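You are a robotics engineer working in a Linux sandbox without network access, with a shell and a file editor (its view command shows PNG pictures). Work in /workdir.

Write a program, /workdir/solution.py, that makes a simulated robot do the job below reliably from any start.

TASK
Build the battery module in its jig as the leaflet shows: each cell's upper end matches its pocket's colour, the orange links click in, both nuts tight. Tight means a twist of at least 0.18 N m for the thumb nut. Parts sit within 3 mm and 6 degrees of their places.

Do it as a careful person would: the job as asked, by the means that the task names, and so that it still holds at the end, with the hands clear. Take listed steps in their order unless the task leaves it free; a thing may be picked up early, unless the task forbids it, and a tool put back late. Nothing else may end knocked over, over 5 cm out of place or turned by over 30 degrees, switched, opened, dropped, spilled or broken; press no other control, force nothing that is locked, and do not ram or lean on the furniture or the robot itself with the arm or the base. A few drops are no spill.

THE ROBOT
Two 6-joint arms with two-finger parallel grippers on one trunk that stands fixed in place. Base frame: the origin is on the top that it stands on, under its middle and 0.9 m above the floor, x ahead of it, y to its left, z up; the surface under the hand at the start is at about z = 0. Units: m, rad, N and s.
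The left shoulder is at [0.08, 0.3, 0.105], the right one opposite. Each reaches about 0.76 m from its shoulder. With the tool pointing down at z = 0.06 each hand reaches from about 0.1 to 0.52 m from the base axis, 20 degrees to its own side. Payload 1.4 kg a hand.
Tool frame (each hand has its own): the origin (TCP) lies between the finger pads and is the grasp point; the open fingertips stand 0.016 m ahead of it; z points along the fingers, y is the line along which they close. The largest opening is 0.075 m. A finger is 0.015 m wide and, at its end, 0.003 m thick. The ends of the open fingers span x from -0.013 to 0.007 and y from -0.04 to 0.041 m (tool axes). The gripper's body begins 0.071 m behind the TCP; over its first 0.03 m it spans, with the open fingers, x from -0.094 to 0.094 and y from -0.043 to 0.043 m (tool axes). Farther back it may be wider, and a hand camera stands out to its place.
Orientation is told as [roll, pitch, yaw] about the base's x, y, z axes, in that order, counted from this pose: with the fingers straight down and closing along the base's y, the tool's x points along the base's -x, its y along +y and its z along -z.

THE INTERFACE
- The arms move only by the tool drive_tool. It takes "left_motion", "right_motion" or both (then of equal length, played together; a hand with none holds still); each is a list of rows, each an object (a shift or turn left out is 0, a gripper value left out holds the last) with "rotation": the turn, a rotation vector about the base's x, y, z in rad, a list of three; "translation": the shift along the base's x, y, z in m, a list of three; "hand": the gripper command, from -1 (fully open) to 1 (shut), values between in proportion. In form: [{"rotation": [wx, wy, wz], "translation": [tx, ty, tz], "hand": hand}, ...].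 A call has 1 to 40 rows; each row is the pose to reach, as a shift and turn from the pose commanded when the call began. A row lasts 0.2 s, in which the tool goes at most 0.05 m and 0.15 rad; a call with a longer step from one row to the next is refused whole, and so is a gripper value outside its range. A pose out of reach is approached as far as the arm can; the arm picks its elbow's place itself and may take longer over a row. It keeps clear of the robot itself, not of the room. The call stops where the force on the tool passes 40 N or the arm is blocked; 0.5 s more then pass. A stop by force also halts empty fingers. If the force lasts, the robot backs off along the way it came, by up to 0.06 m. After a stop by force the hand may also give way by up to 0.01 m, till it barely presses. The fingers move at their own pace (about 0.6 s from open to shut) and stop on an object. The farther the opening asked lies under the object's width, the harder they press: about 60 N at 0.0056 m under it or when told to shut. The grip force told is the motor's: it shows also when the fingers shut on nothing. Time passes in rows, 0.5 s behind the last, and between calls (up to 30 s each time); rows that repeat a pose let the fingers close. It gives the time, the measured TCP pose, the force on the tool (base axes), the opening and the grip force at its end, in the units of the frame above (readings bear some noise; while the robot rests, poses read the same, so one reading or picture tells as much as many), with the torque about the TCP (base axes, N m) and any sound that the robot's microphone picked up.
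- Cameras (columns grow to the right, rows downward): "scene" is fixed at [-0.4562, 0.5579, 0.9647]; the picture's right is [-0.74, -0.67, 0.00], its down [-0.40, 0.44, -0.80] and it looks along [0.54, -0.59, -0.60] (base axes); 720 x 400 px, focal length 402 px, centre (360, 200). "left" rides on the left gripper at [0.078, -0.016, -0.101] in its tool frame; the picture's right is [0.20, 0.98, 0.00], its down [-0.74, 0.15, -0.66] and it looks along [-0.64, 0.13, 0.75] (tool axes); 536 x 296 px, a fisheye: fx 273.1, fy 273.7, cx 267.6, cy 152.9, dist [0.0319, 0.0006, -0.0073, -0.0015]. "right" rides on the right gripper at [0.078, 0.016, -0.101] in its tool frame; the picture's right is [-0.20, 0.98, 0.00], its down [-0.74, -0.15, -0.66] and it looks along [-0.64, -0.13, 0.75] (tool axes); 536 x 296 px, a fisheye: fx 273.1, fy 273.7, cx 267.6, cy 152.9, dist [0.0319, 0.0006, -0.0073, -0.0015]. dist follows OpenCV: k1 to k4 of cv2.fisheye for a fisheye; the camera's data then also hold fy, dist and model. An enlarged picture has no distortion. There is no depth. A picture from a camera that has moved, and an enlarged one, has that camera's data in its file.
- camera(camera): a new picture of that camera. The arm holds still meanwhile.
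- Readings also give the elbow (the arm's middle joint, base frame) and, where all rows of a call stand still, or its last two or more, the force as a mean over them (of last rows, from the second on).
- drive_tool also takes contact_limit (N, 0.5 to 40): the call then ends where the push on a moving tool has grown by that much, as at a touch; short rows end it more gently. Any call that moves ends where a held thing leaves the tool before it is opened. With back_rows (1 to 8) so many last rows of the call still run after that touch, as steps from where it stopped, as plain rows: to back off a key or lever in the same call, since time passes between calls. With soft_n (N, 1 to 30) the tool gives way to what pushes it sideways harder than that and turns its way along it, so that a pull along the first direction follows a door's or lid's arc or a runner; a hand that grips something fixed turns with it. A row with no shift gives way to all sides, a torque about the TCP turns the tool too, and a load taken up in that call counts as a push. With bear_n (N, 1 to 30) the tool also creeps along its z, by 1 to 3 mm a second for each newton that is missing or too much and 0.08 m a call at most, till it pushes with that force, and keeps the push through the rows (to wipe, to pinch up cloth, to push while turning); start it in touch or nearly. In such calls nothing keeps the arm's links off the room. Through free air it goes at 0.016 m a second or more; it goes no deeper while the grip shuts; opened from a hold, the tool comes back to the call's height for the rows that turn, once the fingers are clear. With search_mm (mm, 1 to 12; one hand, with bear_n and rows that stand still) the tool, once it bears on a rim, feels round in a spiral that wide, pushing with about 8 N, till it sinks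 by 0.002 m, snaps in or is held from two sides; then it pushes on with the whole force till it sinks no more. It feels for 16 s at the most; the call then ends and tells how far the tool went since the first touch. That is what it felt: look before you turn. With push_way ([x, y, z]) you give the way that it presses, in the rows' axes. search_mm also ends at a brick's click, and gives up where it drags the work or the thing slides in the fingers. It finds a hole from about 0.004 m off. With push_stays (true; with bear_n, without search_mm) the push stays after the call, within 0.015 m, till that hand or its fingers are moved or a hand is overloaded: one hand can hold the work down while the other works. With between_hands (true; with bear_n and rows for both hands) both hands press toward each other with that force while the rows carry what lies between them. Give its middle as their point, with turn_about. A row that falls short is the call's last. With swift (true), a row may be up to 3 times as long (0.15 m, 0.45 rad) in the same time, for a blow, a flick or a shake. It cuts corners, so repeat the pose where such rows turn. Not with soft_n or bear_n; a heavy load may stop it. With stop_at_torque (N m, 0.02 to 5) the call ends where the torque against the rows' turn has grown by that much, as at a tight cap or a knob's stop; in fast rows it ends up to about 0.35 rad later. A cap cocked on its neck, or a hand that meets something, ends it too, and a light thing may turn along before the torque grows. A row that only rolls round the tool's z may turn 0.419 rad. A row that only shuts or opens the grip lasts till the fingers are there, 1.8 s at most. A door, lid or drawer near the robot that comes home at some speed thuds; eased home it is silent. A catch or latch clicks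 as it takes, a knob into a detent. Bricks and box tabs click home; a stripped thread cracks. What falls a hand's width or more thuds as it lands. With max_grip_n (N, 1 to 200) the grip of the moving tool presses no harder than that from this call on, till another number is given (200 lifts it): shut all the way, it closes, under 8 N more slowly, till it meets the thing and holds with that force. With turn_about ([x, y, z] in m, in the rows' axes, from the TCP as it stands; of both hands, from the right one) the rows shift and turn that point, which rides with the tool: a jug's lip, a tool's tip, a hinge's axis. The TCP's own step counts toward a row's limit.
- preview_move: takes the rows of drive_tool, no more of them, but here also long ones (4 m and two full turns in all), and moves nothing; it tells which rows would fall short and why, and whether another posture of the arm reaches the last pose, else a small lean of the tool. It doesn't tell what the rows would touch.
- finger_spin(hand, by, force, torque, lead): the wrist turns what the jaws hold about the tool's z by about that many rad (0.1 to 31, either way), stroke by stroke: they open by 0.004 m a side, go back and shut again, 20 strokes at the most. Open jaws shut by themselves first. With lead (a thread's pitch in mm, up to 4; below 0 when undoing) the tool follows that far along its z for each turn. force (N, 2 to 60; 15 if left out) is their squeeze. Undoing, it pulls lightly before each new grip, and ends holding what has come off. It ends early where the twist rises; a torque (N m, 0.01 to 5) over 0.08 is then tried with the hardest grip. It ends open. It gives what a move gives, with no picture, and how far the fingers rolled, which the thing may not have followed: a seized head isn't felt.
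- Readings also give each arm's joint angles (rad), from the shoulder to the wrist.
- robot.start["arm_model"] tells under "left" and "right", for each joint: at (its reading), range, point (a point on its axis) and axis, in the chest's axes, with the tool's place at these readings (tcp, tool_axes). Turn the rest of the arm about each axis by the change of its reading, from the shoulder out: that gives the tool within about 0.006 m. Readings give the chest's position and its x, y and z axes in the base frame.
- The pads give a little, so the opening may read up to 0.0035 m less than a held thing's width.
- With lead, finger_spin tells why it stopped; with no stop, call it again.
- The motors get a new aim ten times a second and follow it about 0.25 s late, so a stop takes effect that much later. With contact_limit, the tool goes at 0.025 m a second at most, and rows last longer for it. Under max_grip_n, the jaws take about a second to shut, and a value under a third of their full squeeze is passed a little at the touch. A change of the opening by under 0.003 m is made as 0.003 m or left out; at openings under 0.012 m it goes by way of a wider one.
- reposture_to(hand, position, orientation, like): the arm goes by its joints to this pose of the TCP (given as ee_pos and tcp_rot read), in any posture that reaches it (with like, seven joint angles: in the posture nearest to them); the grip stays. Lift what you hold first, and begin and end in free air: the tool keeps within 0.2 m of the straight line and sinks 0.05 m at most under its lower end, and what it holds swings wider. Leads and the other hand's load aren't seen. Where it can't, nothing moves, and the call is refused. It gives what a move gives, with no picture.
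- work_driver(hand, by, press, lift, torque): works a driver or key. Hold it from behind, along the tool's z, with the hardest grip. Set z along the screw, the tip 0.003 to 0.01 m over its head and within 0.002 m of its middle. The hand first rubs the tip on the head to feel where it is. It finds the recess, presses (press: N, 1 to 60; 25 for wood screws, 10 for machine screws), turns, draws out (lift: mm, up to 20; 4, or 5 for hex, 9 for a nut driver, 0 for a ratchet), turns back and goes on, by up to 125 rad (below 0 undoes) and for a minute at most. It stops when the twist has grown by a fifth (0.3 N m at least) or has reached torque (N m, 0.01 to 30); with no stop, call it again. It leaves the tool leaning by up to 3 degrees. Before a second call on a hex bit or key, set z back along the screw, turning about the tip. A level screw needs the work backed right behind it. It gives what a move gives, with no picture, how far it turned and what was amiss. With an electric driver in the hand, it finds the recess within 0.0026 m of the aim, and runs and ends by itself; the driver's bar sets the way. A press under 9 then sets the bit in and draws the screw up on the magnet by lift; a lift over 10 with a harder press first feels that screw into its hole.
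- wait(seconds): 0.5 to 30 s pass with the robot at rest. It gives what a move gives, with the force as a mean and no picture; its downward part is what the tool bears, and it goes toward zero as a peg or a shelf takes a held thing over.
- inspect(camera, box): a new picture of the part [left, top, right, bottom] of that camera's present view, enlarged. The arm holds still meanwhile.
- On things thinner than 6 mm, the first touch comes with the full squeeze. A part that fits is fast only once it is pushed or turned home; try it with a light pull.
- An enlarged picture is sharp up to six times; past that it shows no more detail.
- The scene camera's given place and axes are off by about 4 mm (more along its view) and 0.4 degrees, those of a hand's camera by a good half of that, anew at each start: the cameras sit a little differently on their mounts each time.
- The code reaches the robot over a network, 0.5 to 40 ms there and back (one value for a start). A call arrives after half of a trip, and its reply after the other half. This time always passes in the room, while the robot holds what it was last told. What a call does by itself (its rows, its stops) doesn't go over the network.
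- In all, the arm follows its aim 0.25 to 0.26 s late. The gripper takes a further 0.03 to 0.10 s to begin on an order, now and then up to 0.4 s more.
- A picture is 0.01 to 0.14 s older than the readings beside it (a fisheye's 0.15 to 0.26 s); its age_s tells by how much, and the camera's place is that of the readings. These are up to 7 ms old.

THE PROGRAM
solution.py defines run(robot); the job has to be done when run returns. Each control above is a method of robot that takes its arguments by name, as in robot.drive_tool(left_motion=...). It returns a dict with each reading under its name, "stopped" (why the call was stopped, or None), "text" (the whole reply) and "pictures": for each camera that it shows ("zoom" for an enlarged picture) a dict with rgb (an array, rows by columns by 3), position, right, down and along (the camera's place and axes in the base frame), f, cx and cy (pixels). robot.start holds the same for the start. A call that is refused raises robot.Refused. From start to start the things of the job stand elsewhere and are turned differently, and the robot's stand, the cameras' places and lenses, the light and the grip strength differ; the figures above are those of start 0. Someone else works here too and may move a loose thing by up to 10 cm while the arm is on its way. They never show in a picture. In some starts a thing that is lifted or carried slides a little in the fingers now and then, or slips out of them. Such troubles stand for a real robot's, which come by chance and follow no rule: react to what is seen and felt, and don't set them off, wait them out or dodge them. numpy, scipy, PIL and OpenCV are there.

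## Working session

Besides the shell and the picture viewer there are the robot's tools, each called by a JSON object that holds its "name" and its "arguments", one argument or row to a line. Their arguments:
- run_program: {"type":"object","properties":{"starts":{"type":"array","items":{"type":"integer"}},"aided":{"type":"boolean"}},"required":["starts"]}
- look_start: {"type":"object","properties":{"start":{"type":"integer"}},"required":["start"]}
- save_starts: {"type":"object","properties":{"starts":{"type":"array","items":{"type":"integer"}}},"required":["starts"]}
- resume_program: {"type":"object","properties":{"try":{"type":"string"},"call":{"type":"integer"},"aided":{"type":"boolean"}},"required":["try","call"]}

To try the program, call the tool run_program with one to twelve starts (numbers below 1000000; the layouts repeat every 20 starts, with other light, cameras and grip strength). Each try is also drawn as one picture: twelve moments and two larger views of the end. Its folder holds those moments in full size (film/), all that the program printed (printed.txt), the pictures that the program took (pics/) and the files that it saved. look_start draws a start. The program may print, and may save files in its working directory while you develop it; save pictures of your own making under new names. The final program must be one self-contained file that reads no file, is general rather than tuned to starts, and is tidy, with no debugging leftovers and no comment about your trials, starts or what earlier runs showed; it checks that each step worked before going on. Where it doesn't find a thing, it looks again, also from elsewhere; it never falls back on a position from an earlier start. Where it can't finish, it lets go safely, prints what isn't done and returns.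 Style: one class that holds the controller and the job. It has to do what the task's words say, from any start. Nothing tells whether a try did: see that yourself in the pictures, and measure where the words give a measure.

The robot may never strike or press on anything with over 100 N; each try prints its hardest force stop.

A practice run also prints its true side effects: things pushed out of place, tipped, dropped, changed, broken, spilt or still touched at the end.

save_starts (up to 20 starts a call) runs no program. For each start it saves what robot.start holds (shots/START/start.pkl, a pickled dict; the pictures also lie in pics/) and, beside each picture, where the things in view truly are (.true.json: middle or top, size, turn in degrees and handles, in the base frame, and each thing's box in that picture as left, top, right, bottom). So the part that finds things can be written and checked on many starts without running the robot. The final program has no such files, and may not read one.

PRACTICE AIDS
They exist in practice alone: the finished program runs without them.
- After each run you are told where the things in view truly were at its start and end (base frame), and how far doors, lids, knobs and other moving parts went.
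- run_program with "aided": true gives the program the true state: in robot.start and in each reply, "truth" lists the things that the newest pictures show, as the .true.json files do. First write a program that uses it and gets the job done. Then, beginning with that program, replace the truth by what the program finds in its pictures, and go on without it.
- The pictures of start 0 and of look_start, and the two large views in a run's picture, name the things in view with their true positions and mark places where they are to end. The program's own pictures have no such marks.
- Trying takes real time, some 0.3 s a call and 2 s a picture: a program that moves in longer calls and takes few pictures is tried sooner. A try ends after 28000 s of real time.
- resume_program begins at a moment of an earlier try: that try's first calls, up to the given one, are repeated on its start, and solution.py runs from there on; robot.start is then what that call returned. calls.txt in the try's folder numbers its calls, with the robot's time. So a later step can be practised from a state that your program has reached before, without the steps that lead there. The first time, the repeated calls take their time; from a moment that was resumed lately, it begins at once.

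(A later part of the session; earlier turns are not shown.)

```bash
cd /workdir; ls; wc -l src/*.py; cat src/core.py
```

```text
__pycache__
dev
lay.py
mont.py
pics
runs
shots
solution.py
src
start0
  592 src/core.py
  253 src/ctl.py
  116 src/devtail.py
   39 src/drop.py
  644 src/job.py
    4 src/tail.py
   29 src/x1.py
    2 src/x2.py
   24 src/x3.py
    7 src/x4.py
    2 src/x5.py
 1712 total
"""Builds the battery module: cells, upper holder, links, protection board, lid and thumb nuts.

Lengths are in mm and angles in rad. Poses are 4 x 4 matrices. A part's frame lies in the middle of
its underside. A hand's frame lies at its TCP, with z toward the wrist and x away from its camera.
"""

import colorsys
import contextlib
import itertools
from types import SimpleNamespace

import cv2
import numpy as np
from scipy.optimize import least_squares, lsq_linear
from scipy.spatial.transform import Rotation

HANDS = ("left", "right")
JOINTS = [0, 1, 3, 4, 5, 6]
STRAIGHTEST_ELBOW, WRIST_SAG = 0.85, 0.08
DEG = np.pi / 180

# A finger's cross-sections: height, front edge, and the inner and outer face beyond half the opening.
FINGER = np.array([[-15.5, 4.3, 0.0, 2.65], [-8.6, 10.8, 0.0, 4.0], [-0.6, 18.0, 0.1, 5.45],
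                   [9.4, 27.2, 0.7, 7.1], [19.4, 36.3, 1.35, 10.7], [34.4, 49.9, 2.3, 17.1],
                   [49.4, 63.4, 3.15, 23.4], [70.0, 82.0, 3.15, 27.0]])
FINGER_BACK = -6.2
FINGER_TIP = 15.5
WIDEST = 75.0
GRIP_FORCE, RUNNING_GRIP, TIGHTENING_GRIP = 30, 25, 58
TIGHT = 0.25

MAT = 12.0
TRAVEL = 168.0
LEVELS = (MAT, 0, 28, 45, 65, 86, 105)
WIDE_BOX = [100, 0, 436, 170]

# The module, in the frame of its base. Even pockets are red, odd ones blue.
POCKETS = np.array([[(i // 5 - 0.5) * 33, (i % 5 - 2) * 28] for i in range(10)])
STUDS = np.array([[0.0, -82.0], [0.0, 82.0]])
CELL, CAP = 65.0, 8.8
POCKET_FLOOR, POCKET_RIM, POST_TOP, STUD_TOP = 5.0, 19.0, 62.0, 113.0
LINK_SEAT, HOLDER_TOP, LID_TOP, THREAD_TOP = 72.0, 74.0, 100.5, 106.0

# The room behind the jig that the hands keep out of, since the leaflet stands there.
LEAFLET = np.array([[168 + 0.27 * z, y, z] for z in range(0, 271, 18) for y in range(-320, 121, 20)])

# Offsets (x, y, yaw) that are tried in turn where a part does not go in at once.
SEARCH = [(0, 0, 0)] * 2 + [(x * reach, y * reach, yaw * reach * DEG) for reach in (1, 1.8) for x, y, yaw in (
    (0, 1, 0), (0, -1, 0), (1, 0, 0), (-1, 0, 0), (0, 0, 0.5), (0, 0, -0.5), (0.7, 0.7, 0), (-0.7, -0.7, 0),
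    (0.7, -0.7, 0), (-0.7, 0.7, 0))]

# Weights of red, green and blue that make a colour stand out. Under ANY, every change of colour counts.
BRIGHT = np.array([1, 1, 1]) / 3
RED = np.array([1, -0.5, -0.5])
BLUE = np.array([-0.7, -0.3, 1])
GREEN = np.array([-0.5, 1, -0.5])
ORANGE = np.array([1, 0, -1.0])
YELLOW = np.array([0.5, 0.5, -1])
ANY = np.zeros(3)

# How far a fit may leave its guess: along x, y, z and about them.
FREE = (20, 20, 20, 6 * DEG, 6 * DEG, 6 * DEG)
LYING = (10, 10, 1.5, 0.3 * DEG, 0.3 * DEG, 6 * DEG)
FALLEN = (8, 8, 8, 5 * DEG, 5 * DEG, 5 * DEG)


def pose(xyz=(0, 0, 0), yaw=0.0, roll=0.0, pitch=0.0):
    result = np.eye(4)
    result[:3, :3] = Rotation.from_euler("xyz", [roll, pitch, yaw]).as_matrix()
    result[:len(xyz), 3] = xyz
    return result


def from_twist(twist):
    result = np.eye(4)
    result[:3, :3], result[:3, 3] = cv2.Rodrigues(np.array(twist[3:], float))[0], twist[:3]
    return result


def to_twist(frame):
    return np.r_[frame[:3, 3], Rotation.from_matrix(frame[:3, :3]).as_rotvec()]


def inverse(frame):
    return np.linalg.inv(frame)


def apply(frame, points):
    return np.asarray(points, float) @ frame[:3, :3].T + frame[:3, 3]


def gap(start, end):
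    """Shift and turn, along the room's axes, that lead from one pose to another."""
    return np.r_[end[:3, 3] - start[:3, 3], Rotation.from_matrix(end[:3, :3] @ start[:3, :3].T).as_rotvec()]


def shifted(frame, change):
    """The pose after a shift and turn along the room's axes."""
    result = from_twist(np.r_[change, np.zeros(6 - len(change))])
    result[:3, :3] = result[:3, :3] @ frame[:3, :3]
    result[:3, 3] += frame[:3, 3]
    return result


def raised(frame, height):
    return shifted(frame, [0, 0, height])


def at_height(frame, z):
    return raised(frame, z - frame[2, 3])


def yaw_of(frame):
    return np.arctan2(frame[1, 0], frame[0, 0])


def roll_of(frame):
    return np.arctan2(frame[2, 1], frame[2, 2])


def attitude(frame):
    """The roll in whole quarter turns at which a part at this pose would come to rest."""
    return round(roll_of(frame) / (np.pi / 2)) % 4 * np.pi / 2


def lean_of(frame):
    return np.arccos(np.clip(frame[2, 2], -1, 1))


def upright(frame):
    return pose(frame[:3, 3], yaw_of(frame))


def levelled(frame):
    """The pose set upright if it nearly is."""
    return upright(frame) if lean_of(frame) < 6 * DEG else frame


def between(start, end, stride, home_yaw):
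    """Poses along the straight way from start to end, both included, that never face away from the home yaw."""
    a, b = (np.r_[frame[:3, 3], Rotation.from_matrix((pose(yaw=-home_yaw) @ frame)[:3, :3]).as_euler("xyz")]
            for frame in (start, end))
    count = int(max(np.linalg.norm(b[:3] - a[:3]) / stride, np.linalg.norm(b[3:] - a[3:]) / 0.12)) + 2
    return [pose([x, y, z], yaw + home_yaw, roll, pitch) for x, y, z, roll, pitch, yaw in np.linspace(a, b, count)]


def distance(a, b):
    """Distance between two poses as seen from above."""
    return np.linalg.norm(a[:2, 3] - b[:2, 3])


# A part's look is a table of points on its edges. Each row holds the point, the edge's direction,
# the direction across it, and the colour weights under which the picture gets darker that way.

def line_edge(start, end, across, colour, count=8):
    start, end = np.array(start, float), np.array(end, float)
    along = (end - start) / np.linalg.norm(end - start)
    points = start + (np.arange(count)[:, None] + 0.5) / count * (end - start)
    return np.c_[points, np.tile(np.r_[along, across, colour], (count, 1))]


def round_edge(xy, z, radius, colour, count=16):
    angles = np.arange(count) * 2 * np.pi / count
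    out = np.c_[np.cos(angles), np.sin(angles), np.zeros(count)]
    return np.c_[np.r_[xy, z] + radius * out, np.cross([0, 0, 1], out), out, np.tile(colour, (count, 1))]


def oblong_edge(half_x, half_y, z, colour, counts=(16, 30)):
    return np.vstack([line_edge([-half_x, s * half_y, z], [half_x, s * half_y, z], [0, s, 0], colour, counts[0])
                      for s in (-1, 1)]
                     + [line_edge([s * half_x, -half_y, z], [s * half_x, half_y, z], [s, 0, 0], colour, counts[1])
                        for s in (-1, 1)])


def facing(edges, eye):
    """Which of these edge points have their outer side toward the eye."""
    return ((eye - edges[:, :3]) * edges[:, 6:9]).sum(1) > 0


def outline(top, bottom, eye):
    """The outline that the edges of a straight body's two ends give it, from any side."""
    rows = []
    for edges, up in ((top, 1), (bottom, -1)):
        edges = edges[facing(edges, eye) != (up * (eye[2] - edges[:, 2]) > 0)]
        edges[:, 8] = up
        rows.append(edges)
    return np.vstack(rows)


def rod_edge(xy, low, high, radius, eye, colour, count=8):
    """The two sides of an upright cylinder as seen from the eye."""
    sight = eye[:2] - xy
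    turn = np.arccos(min(1, radius / np.linalg.norm(sight)))
    sides = []
    for angle in np.arctan2(sight[1], sight[0]) + np.array([-turn, turn]):
        out = np.array([np.cos(angle), np.sin(angle), 0])
        sides.append(line_edge(np.r_[xy, low] + radius * out, np.r_[xy, high] + radius * out, out, colour, count))
    return np.vstack(sides)


def rod_points(xy, low, high, radius):
    return np.vstack([round_edge(xy, z, radius, BRIGHT, 12)[:, :3] for z in (low, high)])


def finger_look(eye):
    edges = []
    for side in (-1, 1):
        front = np.c_[FINGER[:, 1], side * (WIDEST / 2 + FINGER[:, 2]), FINGER[:, 0]]
        back = np.c_[np.full(len(FINGER), FINGER_BACK), side * (WIDEST / 2 + FINGER[:, 3]), FINGER[:, 0]]
        for i in range(6):
            edges += [line_edge(front[i], front[i + 1], [0, -side, 0], -BRIGHT, 5),
                      line_edge(back[i], back[i + 1], [0, side, 0], -BRIGHT, 5)]
        edges.append(line_edge(back[0] - [0, side * 1.4, 0], back[0] - [0, side * 0.5, 0], [0, 0, -1], -BRIGHT, 4))
    return np.vstack(edges)


def base_look(eye):
    edges = []
    for i, pocket in enumerate(POCKETS):
        colour = (RED, BLUE)[i % 2]
        edges += [round_edge(pocket, POCKET_RIM, 13.2, colour), round_edge(pocket, POCKET_RIM, 11.1, -colour)]
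    edges += [rod_edge(stud, 28, 58, 9, eye, -BRIGHT) for stud in STUDS]
    return np.vstack(edges)


def cell_look(upper, lower=None):
    """A cell's upper cap or, if the other cap's colour is given too, the whole cell."""
    def look(eye):
        edges = [] if lower is None else [rod_edge([0, 0], 10, CELL - 10, 9, eye, ANY)]
        for colour, end, up in [(upper, CELL, 1)] + [(lower, 0, -1)] * (lower is not None):
            rim, collar = (round_edge([0, 0], end - up * depth, 8.9, colour, 32) for depth in (0.5, CAP))
            end_shows = up * (eye[2] - end) > 0
            rim, collar = rim[facing(rim, eye) != end_shows], collar[facing(collar, eye)]
            rim[:, 8], collar[:, 6:9] = up, [0, 0, -up]
            edges += [rim, collar]
            if up * (eye[2] - end) > 0.3 * np.linalg.norm(eye):
                edges.append(round_edge([0, 0], end, 3.9 if colour is RED else 4.6, -colour))
        return np.vstack(edges)
    return look


def holder_look(eye):
    return np.vstack([oblong_edge(30, 95, 12, BRIGHT)] + [round_edge(xy, 12, 9.8, -BRIGHT) for xy in POCKETS]
                     + [round_edge(xy, 12, 3.4, -BRIGHT, 12) for xy in STUDS])


def link_look(eye):
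    body = outline(*(oblong_edge(25.9, 9.3, z, ORANGE, (20, 10)) for z in (11.8, 3.9)), eye)
    if eye[2] > 0.3 * np.linalg.norm(eye):
        return np.vstack([oblong_edge(18, 3, 13, -RED, (8, 2)), body])
    contacts = np.vstack([round_edge([x, 0], 0, 7.6, ANY) for x in (-16.5, 16.5)])
    return np.vstack([contacts[facing(contacts, eye) | (eye[2] < 0)], body])


def board_look(eye):
    return np.vstack([oblong_edge(22, 88, 13, GREEN)] + [round_edge(xy, 13, 3.4, -GREEN) for xy in STUDS])


def lid_look(eye):
    return np.vstack([outline(oblong_edge(30, 95, 26.5, BLUE), oblong_edge(30, 95, 0, BLUE), eye),
                      oblong_edge(17.2, 42, 26.5, BRIGHT, (8, 14))] + [round_edge(xy, 26.5, 3.4, -BRIGHT) for xy in STUDS])


def nut_look(eye):
    above = eye[2] / np.linalg.norm(eye)
    top, bottom = (round_edge([0, 0], z, 12.6, YELLOW, 36) for z in (13, 4.2))
    edges = [top if above > 0.9 else outline(top, bottom, eye)]
    if abs(above) > 0.3:
        edges.append(round_edge([0, 0], 13 * (above > 0), 3.25, ANY, 32 if above > 0 else 16))
    if abs(above) < 0.6:
        edges.append(rod_edge([0, 0], 4.2, 13, 12.6, eye, YELLOW, 4))
    if above < 0.3:
        collar = round_edge([0, 0], 0, 6, ANY, 24)
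        edges.append(collar[facing(collar, eye) | (above < 0)])
    return np.vstack(edges)


def kind(name, look, colour, hues, size, face, span, grip, sure=0.68, whole_look=None):
    """A kind of part.

    Its coloured face lies at height face. It is span wide where the TCP takes it, at height grip.
    A picture shows it if more than the share sure of its edge points agree.
    """
    return SimpleNamespace(name=name, look=look, whole_look=whole_look or look, colour=colour, hues=hues, sure=sure,
                           size=np.array(size), round=size[0] == size[1], face=face, span=span, grip=grip)


RED_CELL = kind("red cell", cell_look(RED), RED, (-25, 14), (18, 18, CELL), 63, 18, 61, whole_look=cell_look(RED, BLUE))
BLUE_CELL = kind("blue cell", cell_look(BLUE), BLUE, (190, 245), (18, 18, CELL), 63, 18, 61, whole_look=cell_look(BLUE, RED))
HOLDER = kind("upper holder", holder_look, BRIGHT, None, (60, 190, 12), 12, 60, 18)
LINK = kind("link", link_look, ORANGE, (11, 40), (52, 19, 13), 9, 52, 20.5, sure=0.6)
BOARD = kind("protection board", board_look, GREEN, (100, 180), (44, 176, 22), 13, 34, 30.5, sure=0.6)
LID = kind("lid", lid_look, BLUE, (190, 245), (60, 190, 26.5), 20, 60, 20)
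NUT = kind("thumb nut", nut_look, YELLOW, (31, 68), (26, 26, 13), 10, 25, 19)
SLEEVE = kind("cell sleeve", None, BRIGHT, None, (15, 15, CELL - 2 * CAP), 30, 18, 0)
KIT = [(RED_CELL, 5), (BLUE_CELL, 5), (HOLDER, 1), (LINK, 5), (BOARD, 1), (LID, 1), (NUT, 2)]
KINDS = [kind for kind, _ in KIT]
CELLS, PLATES = [RED_CELL, BLUE_CELL], [HOLDER, BOARD, LID]


def rim_of(kind, placed):
    """Points round a part's top and bottom."""
    half_x, half_y, height = kind.size * [0.5, 0.5, 1]
    return apply(placed, np.vstack([(round_edge([0, 0], z, half_x, BRIGHT) if kind.round else
                                     oblong_edge(half_x, half_y, z, BRIGHT))[:, :3] for z in (height, 0)]))


def underside(kind, placed):
    return rim_of(kind, placed)[:, 2].min()


def resting(kind, roll):
    """The pose of a part that rests over the origin, rolled over by this angle."""
    rolled = pose(roll=roll) @ pose([0, 0, -kind.size[2] / 2])
    return raised(rolled, -underside(kind, rolled))


def pinch_point(kind):
    """The point of a part, a little under its top, about which the fingers may take it from any side."""
    return np.array([0, 0, kind.grip - FINGER_TIP + (6 if kind in CELLS else 3)])


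def hold_at(kind, roll, point, lean, turn):
    """The hand's pose in the frame of a part that rests at this roll, leaning about the line along which it closes."""
    room = (apply(resting(kind, roll), point)[2] - 2 - 5 * abs(np.sin(lean))) / np.cos(lean)
    depth = min(pinch_point(kind)[2] + FINGER_TIP - kind.grip, room)
    return pose(point, roll=lean - roll) @ pose([0, 0, FINGER_TIP - depth], turn)


def holds_for(kind, roll):
    """All the ways to hold a part that rests at this roll."""
    points = [pinch_point(kind)] + [[0, 0, z] for z in (42, 32, 22, 12) if kind in CELLS and roll]
    spins = np.arange(0, 180, 22.5) * DEG if kind.round and not roll else [0]
    leans = np.array([0] if kind in PLATES else [0, -15, 15, -30, 30]) * DEG
    return [pose(yaw=spin) @ hold_at(kind, roll, point, lean, turn)
            for spin, point, lean, turn in itertools.product(spins, points, leans, (-np.pi / 2, np.pi / 2))]


def look_of(kind, placed):
    """Of a cell that stands only the upper cap is sure to show."""
    return kind.look if lean_of(placed) < 25 * DEG else kind.whole_look


def project(view, points):
    seen = apply(view.inward, points)
    return seen[..., :2] / np.maximum(seen[..., 2:], 1) * view.focal + view.centre


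def on_level(view, pixels, z):
    """Where the rays through these pixels meet the level plane at height z."""
    pixels = np.asarray(pixels, float)
    rays = np.c_[(pixels - view.centre) / view.focal, np.ones(len(pixels))] @ view.camera[:3, :3].T
    eye = view.camera[:3, 3]
    return (eye + rays * ((z - eye[2]) / np.minimum(rays[:, 2:], -1e-3)))[:, :2]


def without(view, *bodies):
    """The view with the outline of each body (a cloud of points) counted as hidden."""
    hidden = view.hidden.copy()
    for points in bodies:
        hull = cv2.convexHull(np.clip(project(view, points), -9000, 9000).astype(np.int32))
        cv2.fillConvexPoly(hidden, hull, 1)
        cv2.polylines(hidden, [hull], True, 1, 5)
    return SimpleNamespace(**{**vars(view), "hidden": hidden})


def in_sight(view, pixels):
    size = np.array(view.hidden.shape[::-1])
    column, row = np.clip(np.round(pixels), 0, size - 1).astype(int).T
    return (pixels > 2).all(1) & (pixels < size - 3).all(1) & (view.hidden[row, column] == 0)


def match_edges(view, edges, placed, window):
    """For each edge point in sight: the point, the picture's edge nearby, its normal, and if there is one."""
    edges = edges[in_sight(view, project(view, apply(placed, edges[:, :3])))]
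    if len(edges) == 0:
        return edges[:, :3], np.zeros((0, 2)), np.zeros((0, 2)), np.zeros(0, bool)
    at, along, across = (project(view, apply(placed, edges[:, :3] + 0.1 * step))
                         for step in (0, edges[:, 3:6], edges[:, 6:9]))
    normal = (along - at)[:, ::-1] * [1, -1]
    normal *= (np.sign((normal * (across - at)).sum(1)) / (np.linalg.norm(normal, axis=1) + 1e-9))[:, None]
    steps = np.arange(-window - 1, window + 1.01, 0.5)
    grid = (at[:, None] + steps[:, None] * normal[:, None]).astype(np.float32)
    colours = cv2.remap(view.rgb, grid[..., 0], grid[..., 1], cv2.INTER_LINEAR, borderMode=cv2.BORDER_REPLICATE)
    change, weights = colours[:, :-2] - colours[:, 2:], edges[:, None, 9:]
    drop = np.where(weights.any(2), (change * weights).sum(2), np.linalg.norm(change, axis=2))
    crests = (drop[:, 1:-1] >= drop[:, :-2]) & (drop[:, 1:-1] >= drop[:, 2:])
    best = np.argmax(crests * drop[:, 1:-1] * (1 - 0.3 * (steps[2:-2] / window) ** 2), axis=1) + 1
    before, peak, after = (drop[np.arange(len(best)), best + i] for i in (-1, 0, 1))
    offset = steps[best + 1] + np.clip((before - after) / np.minimum(before - 2 * peak + after, -1e-6) / 4, -0.5, 0.5)
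    distinct = peak > np.clip(colours.mean((1, 2)) / 25, 1.5, 4)
    return edges[:, :3], at + offset[:, None] * normal, normal, distinct & (peak >= before) & (peak >= after)


def fit(view, look, guess, freedom, windows=(10, 6, 3, 2)):
    """Lays a look on the picture. Gives its pose, how many points agree, and their share of those in sight and of all."""
    placed, prior = guess, np.diag(1 / np.square(freedom))
    for window in windows:
        edges = look(apply(inverse(placed), view.camera[:3, 3]))
        points, found, normal, good = match_edges(view, edges, placed, window)
        if good.sum() < 6:
            return SimpleNamespace(pose=guess, count=0, share=0.0, whole=0.0)
        points, found, normal = points[good], found[good], normal[good]
        for _ in range(4):
            relative = view.inward @ placed
            seen = apply(relative, points)
            miss = ((project(view, apply(placed, points)) - found) * normal).sum(1)
            slope = np.c_[normal, -(normal * seen[:, :2]).sum(1) / seen[:, 2]] * view.focal / seen[:, 2:]
            slope = slope @ relative[:3, :3]
            jacobian = np.c_[slope, np.cross(points, slope)]
            weighted = jacobian.T / (1 + (6 * miss / window) ** 2)
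            pull = weighted @ miss + prior @ to_twist(inverse(guess) @ placed)
            placed = placed @ from_twist(-np.linalg.solve(weighted @ jacobian + prior, pull))
    count = int((np.abs(miss) < 1.2).sum())
    return SimpleNamespace(pose=placed, count=count, share=count / len(good), whole=count / len(edges))


def blobs(view, colour):
    """Outlines of the patches of a colour, at several thresholds."""
    total = view.rgb.sum(2)
    if colour is BRIGHT:
        strength, thresholds = total / np.median(total[view.hidden == 0]), (1.9, 1.65, 1.45, 1.3, 1.15)
    else:
        strength, thresholds = view.rgb @ colour.astype(np.float32) / (total + 30), (0.26, 0.19, 0.14, 0.1, 0.065, 0.04)
    for threshold in thresholds:
        mask = ((strength > threshold) & (view.hidden == 0)).astype(np.uint8)
        for contour in cv2.findContours(mask, cv2.RETR_LIST, cv2.CHAIN_APPROX_NONE)[0]:
            if cv2.contourArea(contour, oriented=True) < -40:
                yield contour[:, 0]


def patches(view, colour, z):
    """The patches of a colour, laid on the level plane at height z."""
    return [on_level(view, blob, z).astype(np.float32) for blob in blobs(view, colour)]


def round_patches(view, colour, z, smallest, largest):
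    """The middles of the round patches of a colour whose radius lies in this range."""
    middles = []
    for patch in patches(view, colour, z):
        middle, radius = cv2.minEnclosingCircle(patch)
        if (smallest < radius < largest and cv2.contourArea(cv2.convexHull(patch)) > 0.65 * np.pi * radius ** 2
                and all(np.hypot(*np.subtract(middle, other)) > radius for other in middles)):
            middles.append(middle)
    return middles


def find_base(view, near=None):
    """The module base, told by the chequer of its pocket rims, or None. Near a known pose seven rims will do."""
    red, blue = (round_patches(view, colour, MAT + POCKET_RIM, 10.5, 17) for colour in (RED, BLUE))
    rims, pattern = np.array([complex(*middle) for middle in red + blue]), POCKETS @ [1, 1j]
    wrong_colour = 99 * (np.arange(10)[:, None] % 2 != (np.arange(len(rims)) >= len(red)))
    best = []
    for a, b in np.argwhere(np.abs(np.abs(rims[:, None] - rims) - 28) < 4.5):
        for pocket in (0, 1, 2, 3, 5, 6, 7, 8):
            turn = (rims[b] - rims[a]) / 28j
            middle = rims[a] - pattern[pocket] * turn
            placed = pose([middle.real, middle.imag, MAT], np.angle(turn))
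            miss = np.abs((middle + pattern * turn)[:, None] - rims) + wrong_colour
            pairs = [(i, j) for i, j in enumerate(miss.argmin(1)) if miss[i, j] < 7]
            if len(pairs) > len(best) and (near is None or distance(near, placed) < 40 and abs(gap(near, placed)[5]) < 0.5):
                best, guess = pairs, placed
    if len(best) < (9 if near is None else 7):
        return None
    pockets, seen = np.array(best).T
    points = np.c_[POCKETS[pockets], np.full(len(best), POCKET_RIM)]
    pixels = project(view, np.c_[rims[seen].real, rims[seen].imag, np.full(len(best), MAT + POCKET_RIM)])
    twist = least_squares(lambda x: np.r_[(project(view, apply(guess @ from_twist(x), points)) - pixels).ravel(),
                                          x / FREE], np.zeros(6), x_scale=FREE).x
    found = fit(view, base_look, guess @ from_twist(twist), FREE, (8, 5, 3, 2))
    return found.pose if found.share > 0.55 else None


def guesses_on(view, kind, level, roll=0.0):
    """Poses in which a part that rests on this level, rolled over so far, would make a patch of the picture."""
    rest, guesses = resting(kind, roll), []
    size = np.ptp(rim_of(kind, rest), axis=0)
    face = level + kind.face * size[2] / kind.size[2]
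    if abs(size[0] - size[1]) < 1:
        return [pose([*xy, level]) @ rest
                for xy in round_patches(view, kind.colour, face, 0.425 * size[0], 0.6 * size[0] + 3)]
    wanted = np.sort(size[:2])
    for patch in patches(view, kind.colour, face):
        middle, sides, angle = cv2.minAreaRect(patch)
        guess = pose([*middle, level], (angle + 90 * ((sides[0] > sides[1]) != (size[0] > size[1]))) * DEG) @ rest
        if ((np.sort(sides) > 0.9 * wanted - 2).all() and (np.sort(sides) < 1.08 * wanted + 1.2 * size[2]).all()
                and all(distance(guess, other) > 4 for other in guesses)):
            guesses.append(guess)
    return guesses


def places_by_size(view, colour, radius):
    """Where the patches of a colour would be if they were round things of this radius."""
    places = []
    for blob in blobs(view, colour):
        rays = np.c_[(blob - view.centre) / view.focal, np.ones(len(blob))]
        rays /= np.linalg.norm(rays, axis=1, keepdims=True)
        middle = (rays.min(0) + rays.max(0)) / 2
        place = apply(view.camera, middle * radius / np.linalg.norm(rays - middle, axis=1).max())
        if (-40 < place[2] < 130 and distance(pose(place), view.camera) < 250
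                and all(np.linalg.norm(place - other) > 6 for other in places)):
            places.append(place)
    return places


def fallen_cells(view, kind):
    """Poses in which a lying or leaning cell would make a pale patch of the picture, or a red and a blue one."""
    eye = view.camera[:3, 3]
    guesses = [guess @ pose([0, 0, -CAP]) for level in LEVELS[:5] for roll in (-np.pi / 2, np.pi / 2)
               for guess in guesses_on(view, SLEEVE, level, roll)]
    caps = [places_by_size(view, colour, 9.8) for colour in (kind.colour, BLUE if kind is RED_CELL else RED)]
    for pair in itertools.product(*caps):
        sight = (pair - eye) / (eye - pair)[:, 2:]
        flat = eye + sight * (CELL - CAP) / max(np.linalg.norm(sight[0] - sight[1]), 1e-3)
        for upper, lower in (pair, flat):
            x, y, z = upper - lower
            if abs(np.linalg.norm([x, y, z]) - (CELL - CAP)) < 14 and np.abs((upper - pair[0], lower - pair[1])).max() < 45:
                guesses.append(pose((upper + lower) / 2, np.arctan2(x, -y), np.arctan2(np.hypot(x, y), z)) @ pose([0, 0, -CELL / 2]))
    sleeves = [colours_at(view, apply(guess, np.outer(np.linspace(15, 50, 8), [0, 0, 1]))) for guess in guesses]
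    pale = 0.9 * np.median(view.rgb[view.hidden == 0].min(1))
    return [guess for guess, colours in zip(guesses, sleeves) if (colours.min(1) > pale).sum() > 4]


def find_parts(view, kind, anywhere=False):
    """The poses of the parts of a kind that stand on the mat or, if so asked, lie anywhere and anyhow."""
    trials = [(guess, LYING, 0) for guess in guesses_on(view, kind, MAT)]
    if anywhere and kind in CELLS:
        trials += [(guess, LYING, 0.87) for level in (0, MAT + POCKET_FLOOR, 29) for guess in guesses_on(view, kind, level)]
        trials += [(guess, FALLEN, 0.78) for guess in fallen_cells(view, kind)]
    elif anywhere and kind is NUT:
        turns = [(0, 0), (0, np.pi)] + list(itertools.product(np.arange(8) * np.pi / 4, (np.pi / 2, 2.3)))
        trials += [(pose(place, yaw, roll) @ pose([0, 0, -8]), FALLEN, 0.72)
                   for place in places_by_size(view, YELLOW, 13.3) for yaw, roll in turns]
    elif anywhere:
        rolls = np.array([0, 1, 2, 3] if kind is LINK else [0]) * np.pi / 2
        trials += [(guess, FALLEN, 0.8 if roll else 0.66)
                   for roll in rolls for level in LEVELS for guess in guesses_on(view, kind, level, roll)]
    ranked, found = [], []
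    for guess, freedom, least in trials:
        result = fit(view, look_of(kind, guess), guess, freedom, (14, 9, 5, 3, 2))
        if (result.share > kind.sure and result.whole > least and result.count > 24 and coloured(view, kind, result.pose)
                and (abs(result.pose[2, 3] - guess[2, 3]) < 7 or freedom is FALLEN and underside(kind, result.pose) > -8)):
            if not (anywhere and kind is NUT) or hole_agrees(view, result.pose):
                ranked.append((result.share - 0.1 * (least > 0), result.pose))
    for _, placed in sorted(ranked, key=lambda option: -option[0]):
        if not any(coincide(view, kind, placed, other) for other in found):
            found.append(placed)
    return [oriented(view, kind, placed) for placed in found]


def coincide(view, kind, a, b):
    """Whether parts at these two poses would show their colour at the same spot of the picture."""
    seen = apply(view.inward, [apply(placed, pinch_point(kind)) for placed in (a, b)])
    return np.linalg.norm(seen[0] - seen[1] * seen[0, 2] / seen[1, 2]) < 10


def colours_at(view, points):
    """The colours at those of these points that are in sight."""
    pixels = project(view, points)
    column, row = np.round(pixels[in_sight(view, pixels)]).astype(int).T
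    return view.rgb[row, column]


def coloured(view, kind, placed):
    """Whether a part at this pose shows its colour, near the edge of its face."""
    half_x, half_y = kind.size[:2] / 2 - 2.2
    top = max(kind.face, kind.size[2] * (kind is not BOARD))
    points = round_edge([0, 0], top, half_x, RED) if kind.round else oblong_edge(half_x, half_y, top, RED)
    colours = colours_at(view, apply(placed, points[:, :3]))
    if len(colours) < 6:
        return False
    hue, saturation, _ = colorsys.rgb_to_hsv(*np.median(colours, axis=0))
    if kind.hues is None:
        return saturation < 0.28
    return saturation > 0.22 and kind.hues[0] < (360 * hue + 60) % 360 - 60 < kind.hues[1]


def hole_agrees(view, placed):
    """Whether the hole of a nut at this pose either shows dark or faces away from the camera."""
    eye = apply(inverse(placed), view.camera[:3, 3])
    hole, ring = (colours_at(view, apply(placed, round_edge([0, 0], 13 * (eye[2] > 0), radius, RED)[:, :3]))[:, 0]
                  for radius in (1.5, 4.7))
    return abs(eye[2]) < 0.3 * np.linalg.norm(eye) or min(len(hole), len(ring)) > 8 and hole.mean() < 0.75 * ring.mean()


def oriented(view, kind, placed):
    """Of a part's two like poses the one with its x ahead, or with a positive roll, or with the connector toward -y."""
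    flip = roll_of(placed) < 0 if attitude(placed) else np.cos(yaw_of(placed)) < 0
    if kind is BOARD:
        ends = [(colours_at(view, apply(placed, round_edge([0, y], 19, 4, RED)[:, :3])) @ ORANGE).sum() for y in (-62, 62)]
        flip = ends[1] > ends[0]
    return placed @ pose(yaw=np.pi * flip)
```

```bash
cd /workdir; cat src/ctl.py
```

```text
class ModuleBuilder:
    """Drives the two arms and does the job."""

    def __init__(self, robot):
        self.robot = robot
        self.readings = robot.start
        self.arms = {hand: self.new_arm(hand) for hand in HANDS}
        self.base = None
        self.main, self.helper = HANDS
        self.loose, self.fitted = [], []
        self.upset, self.last_seen = set(), None
        self.dice = np.random.default_rng(0)
        self.snaps, self.twists = 0, []

    # ---- Kinematics ----

    def new_arm(self, hand):
        start = self.robot.start
        model, picture = start["arm_model"][hand], start["pictures"][hand]
        chest = np.array(start["chest position"])
        axes = np.array(model["axis"])[JOINTS]
        tool, camera = pose(1000 * (chest + model["tcp"])), pose(1000 * np.array(picture["position"]))
        tool[:3, :3] = Rotation.from_matrix(np.array(model["tool_axes"]).T * [-1, 1, -1]).as_matrix()
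        camera[:3, :3] = Rotation.from_matrix(np.c_[picture["right"], picture["down"], picture["along"]]).as_matrix()
        limits = np.array(model["range"])[JOINTS] + [0.03, -0.03]
        limits[2, 0] = STRAIGHTEST_ELBOW
        return SimpleNamespace(
            axes=axes / np.linalg.norm(axes, axis=1)[:, None], pivots=1000 * (chest + np.array(model["point"])[JOINTS]),
            home=np.array(model["at"])[JOINTS], limits=limits, tool=tool,
            mount=inverse(self.read_pose(hand)) @ camera, offsets=np.zeros(6), shift=np.zeros(3),
            aim=self.read_pose(hand), rests=1, sightings=[], held=None, side=1 if hand == "left" else -1,
            lens=(picture["f"], [picture["cx"], picture["cy"]], picture["rgb"].shape[1::-1]))

    def read_pose(self, hand):
        roll, pitch, yaw = self.readings[hand + "_tcp_rot"]
        return pose(1000 * np.array(self.readings[hand + "_ee_pos"]), yaw, roll, pitch)

    def read_joints(self, hand):
        return np.array(self.readings[hand + "_joint angles"])[JOINTS]

    def width(self, hand):
        return 1000 * self.readings[hand + "_width"]

    def chain(self, hand, joints):
        """The hand's pose at these joint angles, and its Jacobian."""
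        arm, frame, axes, pivots = self.arms[hand], np.eye(4), [], []
        for axis, pivot, angle in zip(arm.axes, arm.pivots, joints - arm.home):
            axes.append(frame[:3, :3] @ axis)
            pivots.append(apply(frame, pivot))
            link = from_twist(np.r_[pivot, angle * axis])
            link[:3, 3] -= link[:3, :3] @ pivot
            frame = frame @ link
        frame = frame @ arm.tool
        return frame, np.c_[np.cross(axes, frame[:3, 3] - np.array(pivots)), axes].T

    def correction(self, hand, joints):
        """What turns a pose as read into the true one, in this posture."""
        arm = self.arms[hand]
        return pose(arm.shift) @ self.chain(hand, joints + arm.offsets)[0] @ inverse(self.chain(hand, joints)[0])

    def hand_pose(self, hand):
        return self.correction(hand, self.read_joints(hand)) @ self.read_pose(hand)

    def solve(self, hand, goal, joints=None):
        """Joint readings that bring the hand to the goal, and the pose reached: at a limit it leans."""
        arm = self.arms[hand]
        limits = arm.limits.T.copy()
        limits[1, 3] -= WRIST_SAG * np.sin(lean_of(goal))
        joints = np.clip(self.read_joints(hand) if joints is None else joints, *limits)
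        weights = np.array([1, 1, 1, 30, 30, 100])
        for _ in range(25):
            frame, jacobian = self.chain(hand, joints + arm.offsets)
            frame = shifted(frame, arm.shift)
            step = lsq_linear(weights[:, None] * jacobian, weights * gap(frame, goal),
                              np.clip(limits - joints, -0.4, 0.4), method="bvls").x
            if np.abs(step).max() < 2e-5:
                break
            joints = joints + step
        return joints, frame

    def reaches(self, hand, goal, lean=0.5 * DEG):
        miss = gap(self.solve(hand, goal, self.arms[hand].home)[1], goal)
        return np.linalg.norm(miss[:3]) < 1 and np.linalg.norm(miss[3:5]) < lean and abs(miss[5]) < 0.5 * DEG + lean / 4

    # ---- Motion ----

    def drive(self, hand, changes, opening=None, **options):
        """Plays rows, each a shift and turn from the commanded pose, and keeps track of that pose.

        Raises InterruptedError if the held part has left the fingers.
        """
        arm = self.arms[hand]
        rows = [{"translation": [float(v) / 1000 for v in change[:3]], "rotation": [float(v) for v in change[3:]]}
                for change in changes]
        if opening is not None:
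            rows[0]["hand"] = float(np.clip(1 - 2 * opening / WIDEST, -1, 1))
        self.readings = self.robot.drive_tool(**{hand + "_motion": rows}, **options)
        whole = not self.readings["stopped"] and "out of reach" not in self.readings["text"]
        arm.aim = shifted(arm.aim, changes[-1])
        if not whole:
            self.reset_aim(hand)
        self.snaps += "snap" in self.readings["text"]
        if arm.held and (self.width(hand) < arm.held.kind.span - 6 or "left the tool" in self.readings["text"]):
            self.upset.add(arm.held.kind.name)
            self.last_seen, arm.held = self.hand_pose(hand)[:2, 3], None
            self.move(hand, raised(self.hand_pose(hand), 25))
            raise InterruptedError
        return whole

    def reset_aim(self, hand):
        """Takes the pose as read for the commanded one, after a stop or a push has shifted that unseen."""
        self.arms[hand].aim, self.arms[hand].rests = self.read_pose(hand), 0

    def refine_aim(self, hand):
        """In free air the hand comes to rest, on average, where it is commanded."""
        arm = self.arms[hand]
        slack = gap(arm.aim, self.read_pose(hand))
        arm.rests = 1 if np.linalg.norm(slack[:3]) > 11 else min(arm.rests + 1, 8)
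        arm.aim = shifted(arm.aim, slack / arm.rests)

    def withdraw(self, hand, goal):
        """Goes from a push to a pose in free air."""
        for _ in range(4):
            self.move(hand, goal, stride=10)
            self.reset_aim(hand)
            if self.hand_pose(hand)[2, 3] > goal[2, 3] - 5:
                return
        raise RuntimeError(f"the {hand} hand does not come clear")

    def follow(self, hand, frames, opening=None):
        """Leads the hand through these poses and comes to rest. False if it was stopped."""
        arm, joints = self.arms[hand], self.read_joints(hand)
        slack, aims = gap(self.read_pose(hand), arm.aim), [arm.aim]
        for i, frame in enumerate(frames, 1):
            joints, reached = self.solve(hand, frame, joints)
            aim = shifted(inverse(self.correction(hand, joints)) @ reached, (1 - i / len(frames)) * slack)
            step, last = gap(aims[-1], aim), aims[-1]
            count = int(max(np.linalg.norm(step[:3]) / 45, np.linalg.norm(step[3:]) / 0.14)) + 1
            aims += [shifted(last, step * (k + 1) / count) for k in range(count)]
        aims = aims[1:] + aims[-1:] * 2
        return all(self.drive(hand, [gap(arm.aim, aim) for aim in aims[first:first + 40]], opening)
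                   for first in range(0, len(aims), 40))

    def move(self, hand, goal, opening=None, stride=30):
        return self.follow(hand, between(self.hand_pose(hand), goal, stride, self.inward_yaw(hand) / 2)[1:], opening)

    def route(self, hand, goal):
        """Poses that lead over all that stands on the way, to the goal or above it."""
        held, points = self.arms[hand].held, self.obstacles()
        hang, radius = FINGER_TIP, 55
        if held:
            corners = np.vstack([rim_of(held.kind, pose(-frame[:3, 3]) @ frame @ held.relative)
                                 for frame in (self.hand_pose(hand), goal)])
            hang, radius = max(hang, -corners[:, 2].min()), max(radius, np.linalg.norm(corners[:, :2], axis=1).max() + 15)
        frames, heights = between(self.hand_pose(hand), goal, 25, self.inward_yaw(hand) / 2), []
        for frame in frames:
            away = np.linalg.norm(points[:, :2] - frame[:2, 3], axis=1)
            tops = (points[:, 2] - np.clip(away - radius, 0, 60))[away < radius + 90]
            heights.append(max(frame[2, 3], tops.max(initial=MAT + 20) + hang + 15 + 70 * np.sin(lean_of(levelled(frame)))))
        heights = np.minimum(np.maximum.accumulate(heights), np.maximum.accumulate(heights[::-1])[::-1])
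        heights[:-1] = np.maximum(heights[:-1], heights[1:])
        return [at_height(frame, z) for frame, z in zip(frames, heights)]

    def travel(self, hand, goal, opening=None):
        """Rises, crosses over, and stops at or above the goal."""
        for _ in range(5):
            frames = self.route(hand, goal)
            if frames[0][2, 3] > self.hand_pose(hand)[2, 3] + 4 and not self.move(hand, frames[0]):
                continue
            self.follow(hand, frames[1:], opening)
            self.refine_aim(hand)
            if np.linalg.norm(gap(self.hand_pose(hand), frames[-1])[:3]) < 10:
                return
        raise RuntimeError(f"the {hand} hand does not get where it is sent")

    def grip(self, hand, opening, **options):
        self.drive(hand, [np.zeros(6)] * 2, opening, **options)

    def pinch(self, hand):
        """Shuts the fingers, with the command brought down to the hand so that it does not creep up meanwhile."""
        surplus = max(gap(self.read_pose(hand), self.arms[hand].aim)[2] - 1, 0)
        self.drive(hand, [np.r_[0, 0, -surplus, 0, 0, 0]] * 2, 0, max_grip_n=GRIP_FORCE)

    def settle(self, hand, goal, tolerance=0.6, tries=5):
        """Works off what friction leaves between the hand and the goal. False if something is in the way."""
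        goal = self.solve(hand, goal)[1]
        for attempt in range(tries + 1):
            miss = gap(self.hand_pose(hand), goal)
            size = max(np.linalg.norm(miss[:3] * [1, 1, 0.6]), 80 * np.linalg.norm(miss[3:]))
            if size < tolerance or size > 10 or attempt == tries:
                return size < 3.5
            self.drive(hand, [miss] * 2)

    # ---- Vision ----

    def look(self, hand, points=None):
        """A picture from the hand's camera, enlarged round these points if there are any."""
        box = WIDE_BOX
        if points is not None:
            focal, centre, size = self.arms[hand].lens
            seen = apply(inverse(self.hand_pose(hand) @ self.arms[hand].mount), points)
            radius = np.linalg.norm(seen[:, :2], axis=1, keepdims=True)
            pixels = seen[:, :2] / radius * np.arctan2(radius, seen[:, 2:]) * 1.01 * focal + centre
            low, high = pixels.min(0) - 8, pixels.max(0) + 8
            if (low > 0).all() and (high < size).all():
                box = [int(value) for value in (*low, *high)]
        return self.new_view(hand, self.robot.inspect(camera=hand, box=box)["pictures"]["zoom"])

    def new_view(self, hand, picture):
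        frame = self.hand_pose(hand)
        camera = frame @ self.arms[hand].mount
        view = SimpleNamespace(rgb=cv2.GaussianBlur(picture["rgb"].astype(np.float32), (0, 0), 0.7),
                               focal=picture["f"], centre=np.array([picture["cx"], picture["cy"]]) - 0.5,
                               camera=camera, inward=inverse(camera), hand=frame,
                               hidden=np.zeros(picture["rgb"].shape[:2], np.uint8))
        bodies = [[(x, y, z) for x in (-8, 94) for y in (-43, 43) for z in (66, 90)]]
        for side in (-1, 1):
            for part in (FINGER[:4], FINGER[3:]):
                bodies.append([(x, side * (self.width(hand) / 2 + y), z) for z, front, inner, outer in part
                               for x, y in ((front, inner), (FINGER_BACK, inner), (FINGER_BACK, outer))])
        return without(view, *(apply(frame, body) for body in bodies))

    def calibrate_mount(self, hand, view):
        """Finds the camera's true place on the hand from the outline of the open fingers."""
        view.hidden[:] = 0
        freedom = (4, 4, 4, 0.3 * DEG, 0.3 * DEG, 0.3 * DEG)
        best = max((fit(view, finger_look, view.hand @ pose([0, y, z]), freedom, (14, 8, 4, 2))
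                    for y in (-4, 0, 4) for z in (-6, 0, 6)), key=lambda found: found.count)
        if best.share > 0.7:
            self.arms[hand].mount = inverse(best.pose) @ view.camera
        return best.share > 0.7

    def calibrate_arm(self, hand, view, base):
        """Adds a sighting of the module base and fits the joints' offsets to all of this arm's sightings."""
        arm = self.arms[hand]
        arm.sightings.append((self.read_joints(hand), self.read_pose(hand), inverse(view.hand) @ base))
        anchored = any(other.sightings for other in self.arms.values() if other is not arm)
        anchor = self.base if anchored else base
        offsets = np.array([1.0 if anchored else 0.01, 0.7, 0.7, 2.5, 2.5, 2.5]) * DEG
        spread = np.r_[offsets, [15, 15, 8] if anchored else [0.1, 0.1, 8], [0.01, 0.01, 1e-4] if anchored else [50, 50, 1]]
        noise = np.array([1, 1, 0.7, 0.25 * DEG, 0.25 * DEG, 0.6 * DEG])

        def misses(values):
            arm.offsets, arm.shift = values[:6], values[6:9]
            placed = pose(np.r_[anchor[:2, 3] + values[9:11], MAT], yaw_of(anchor) + values[11])
            return np.concatenate([gap(self.correction(hand, joints) @ read @ seen, placed) / noise
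                                   for joints, read, seen in arm.sightings] + [values / spread])

        values = least_squares(misses, np.zeros(12), x_scale=spread).x
        arm.offsets, arm.shift = values[:6], values[6:9]
        self.base = pose(np.r_[anchor[:2, 3] + values[9:11], MAT], yaw_of(anchor) + values[11])
```

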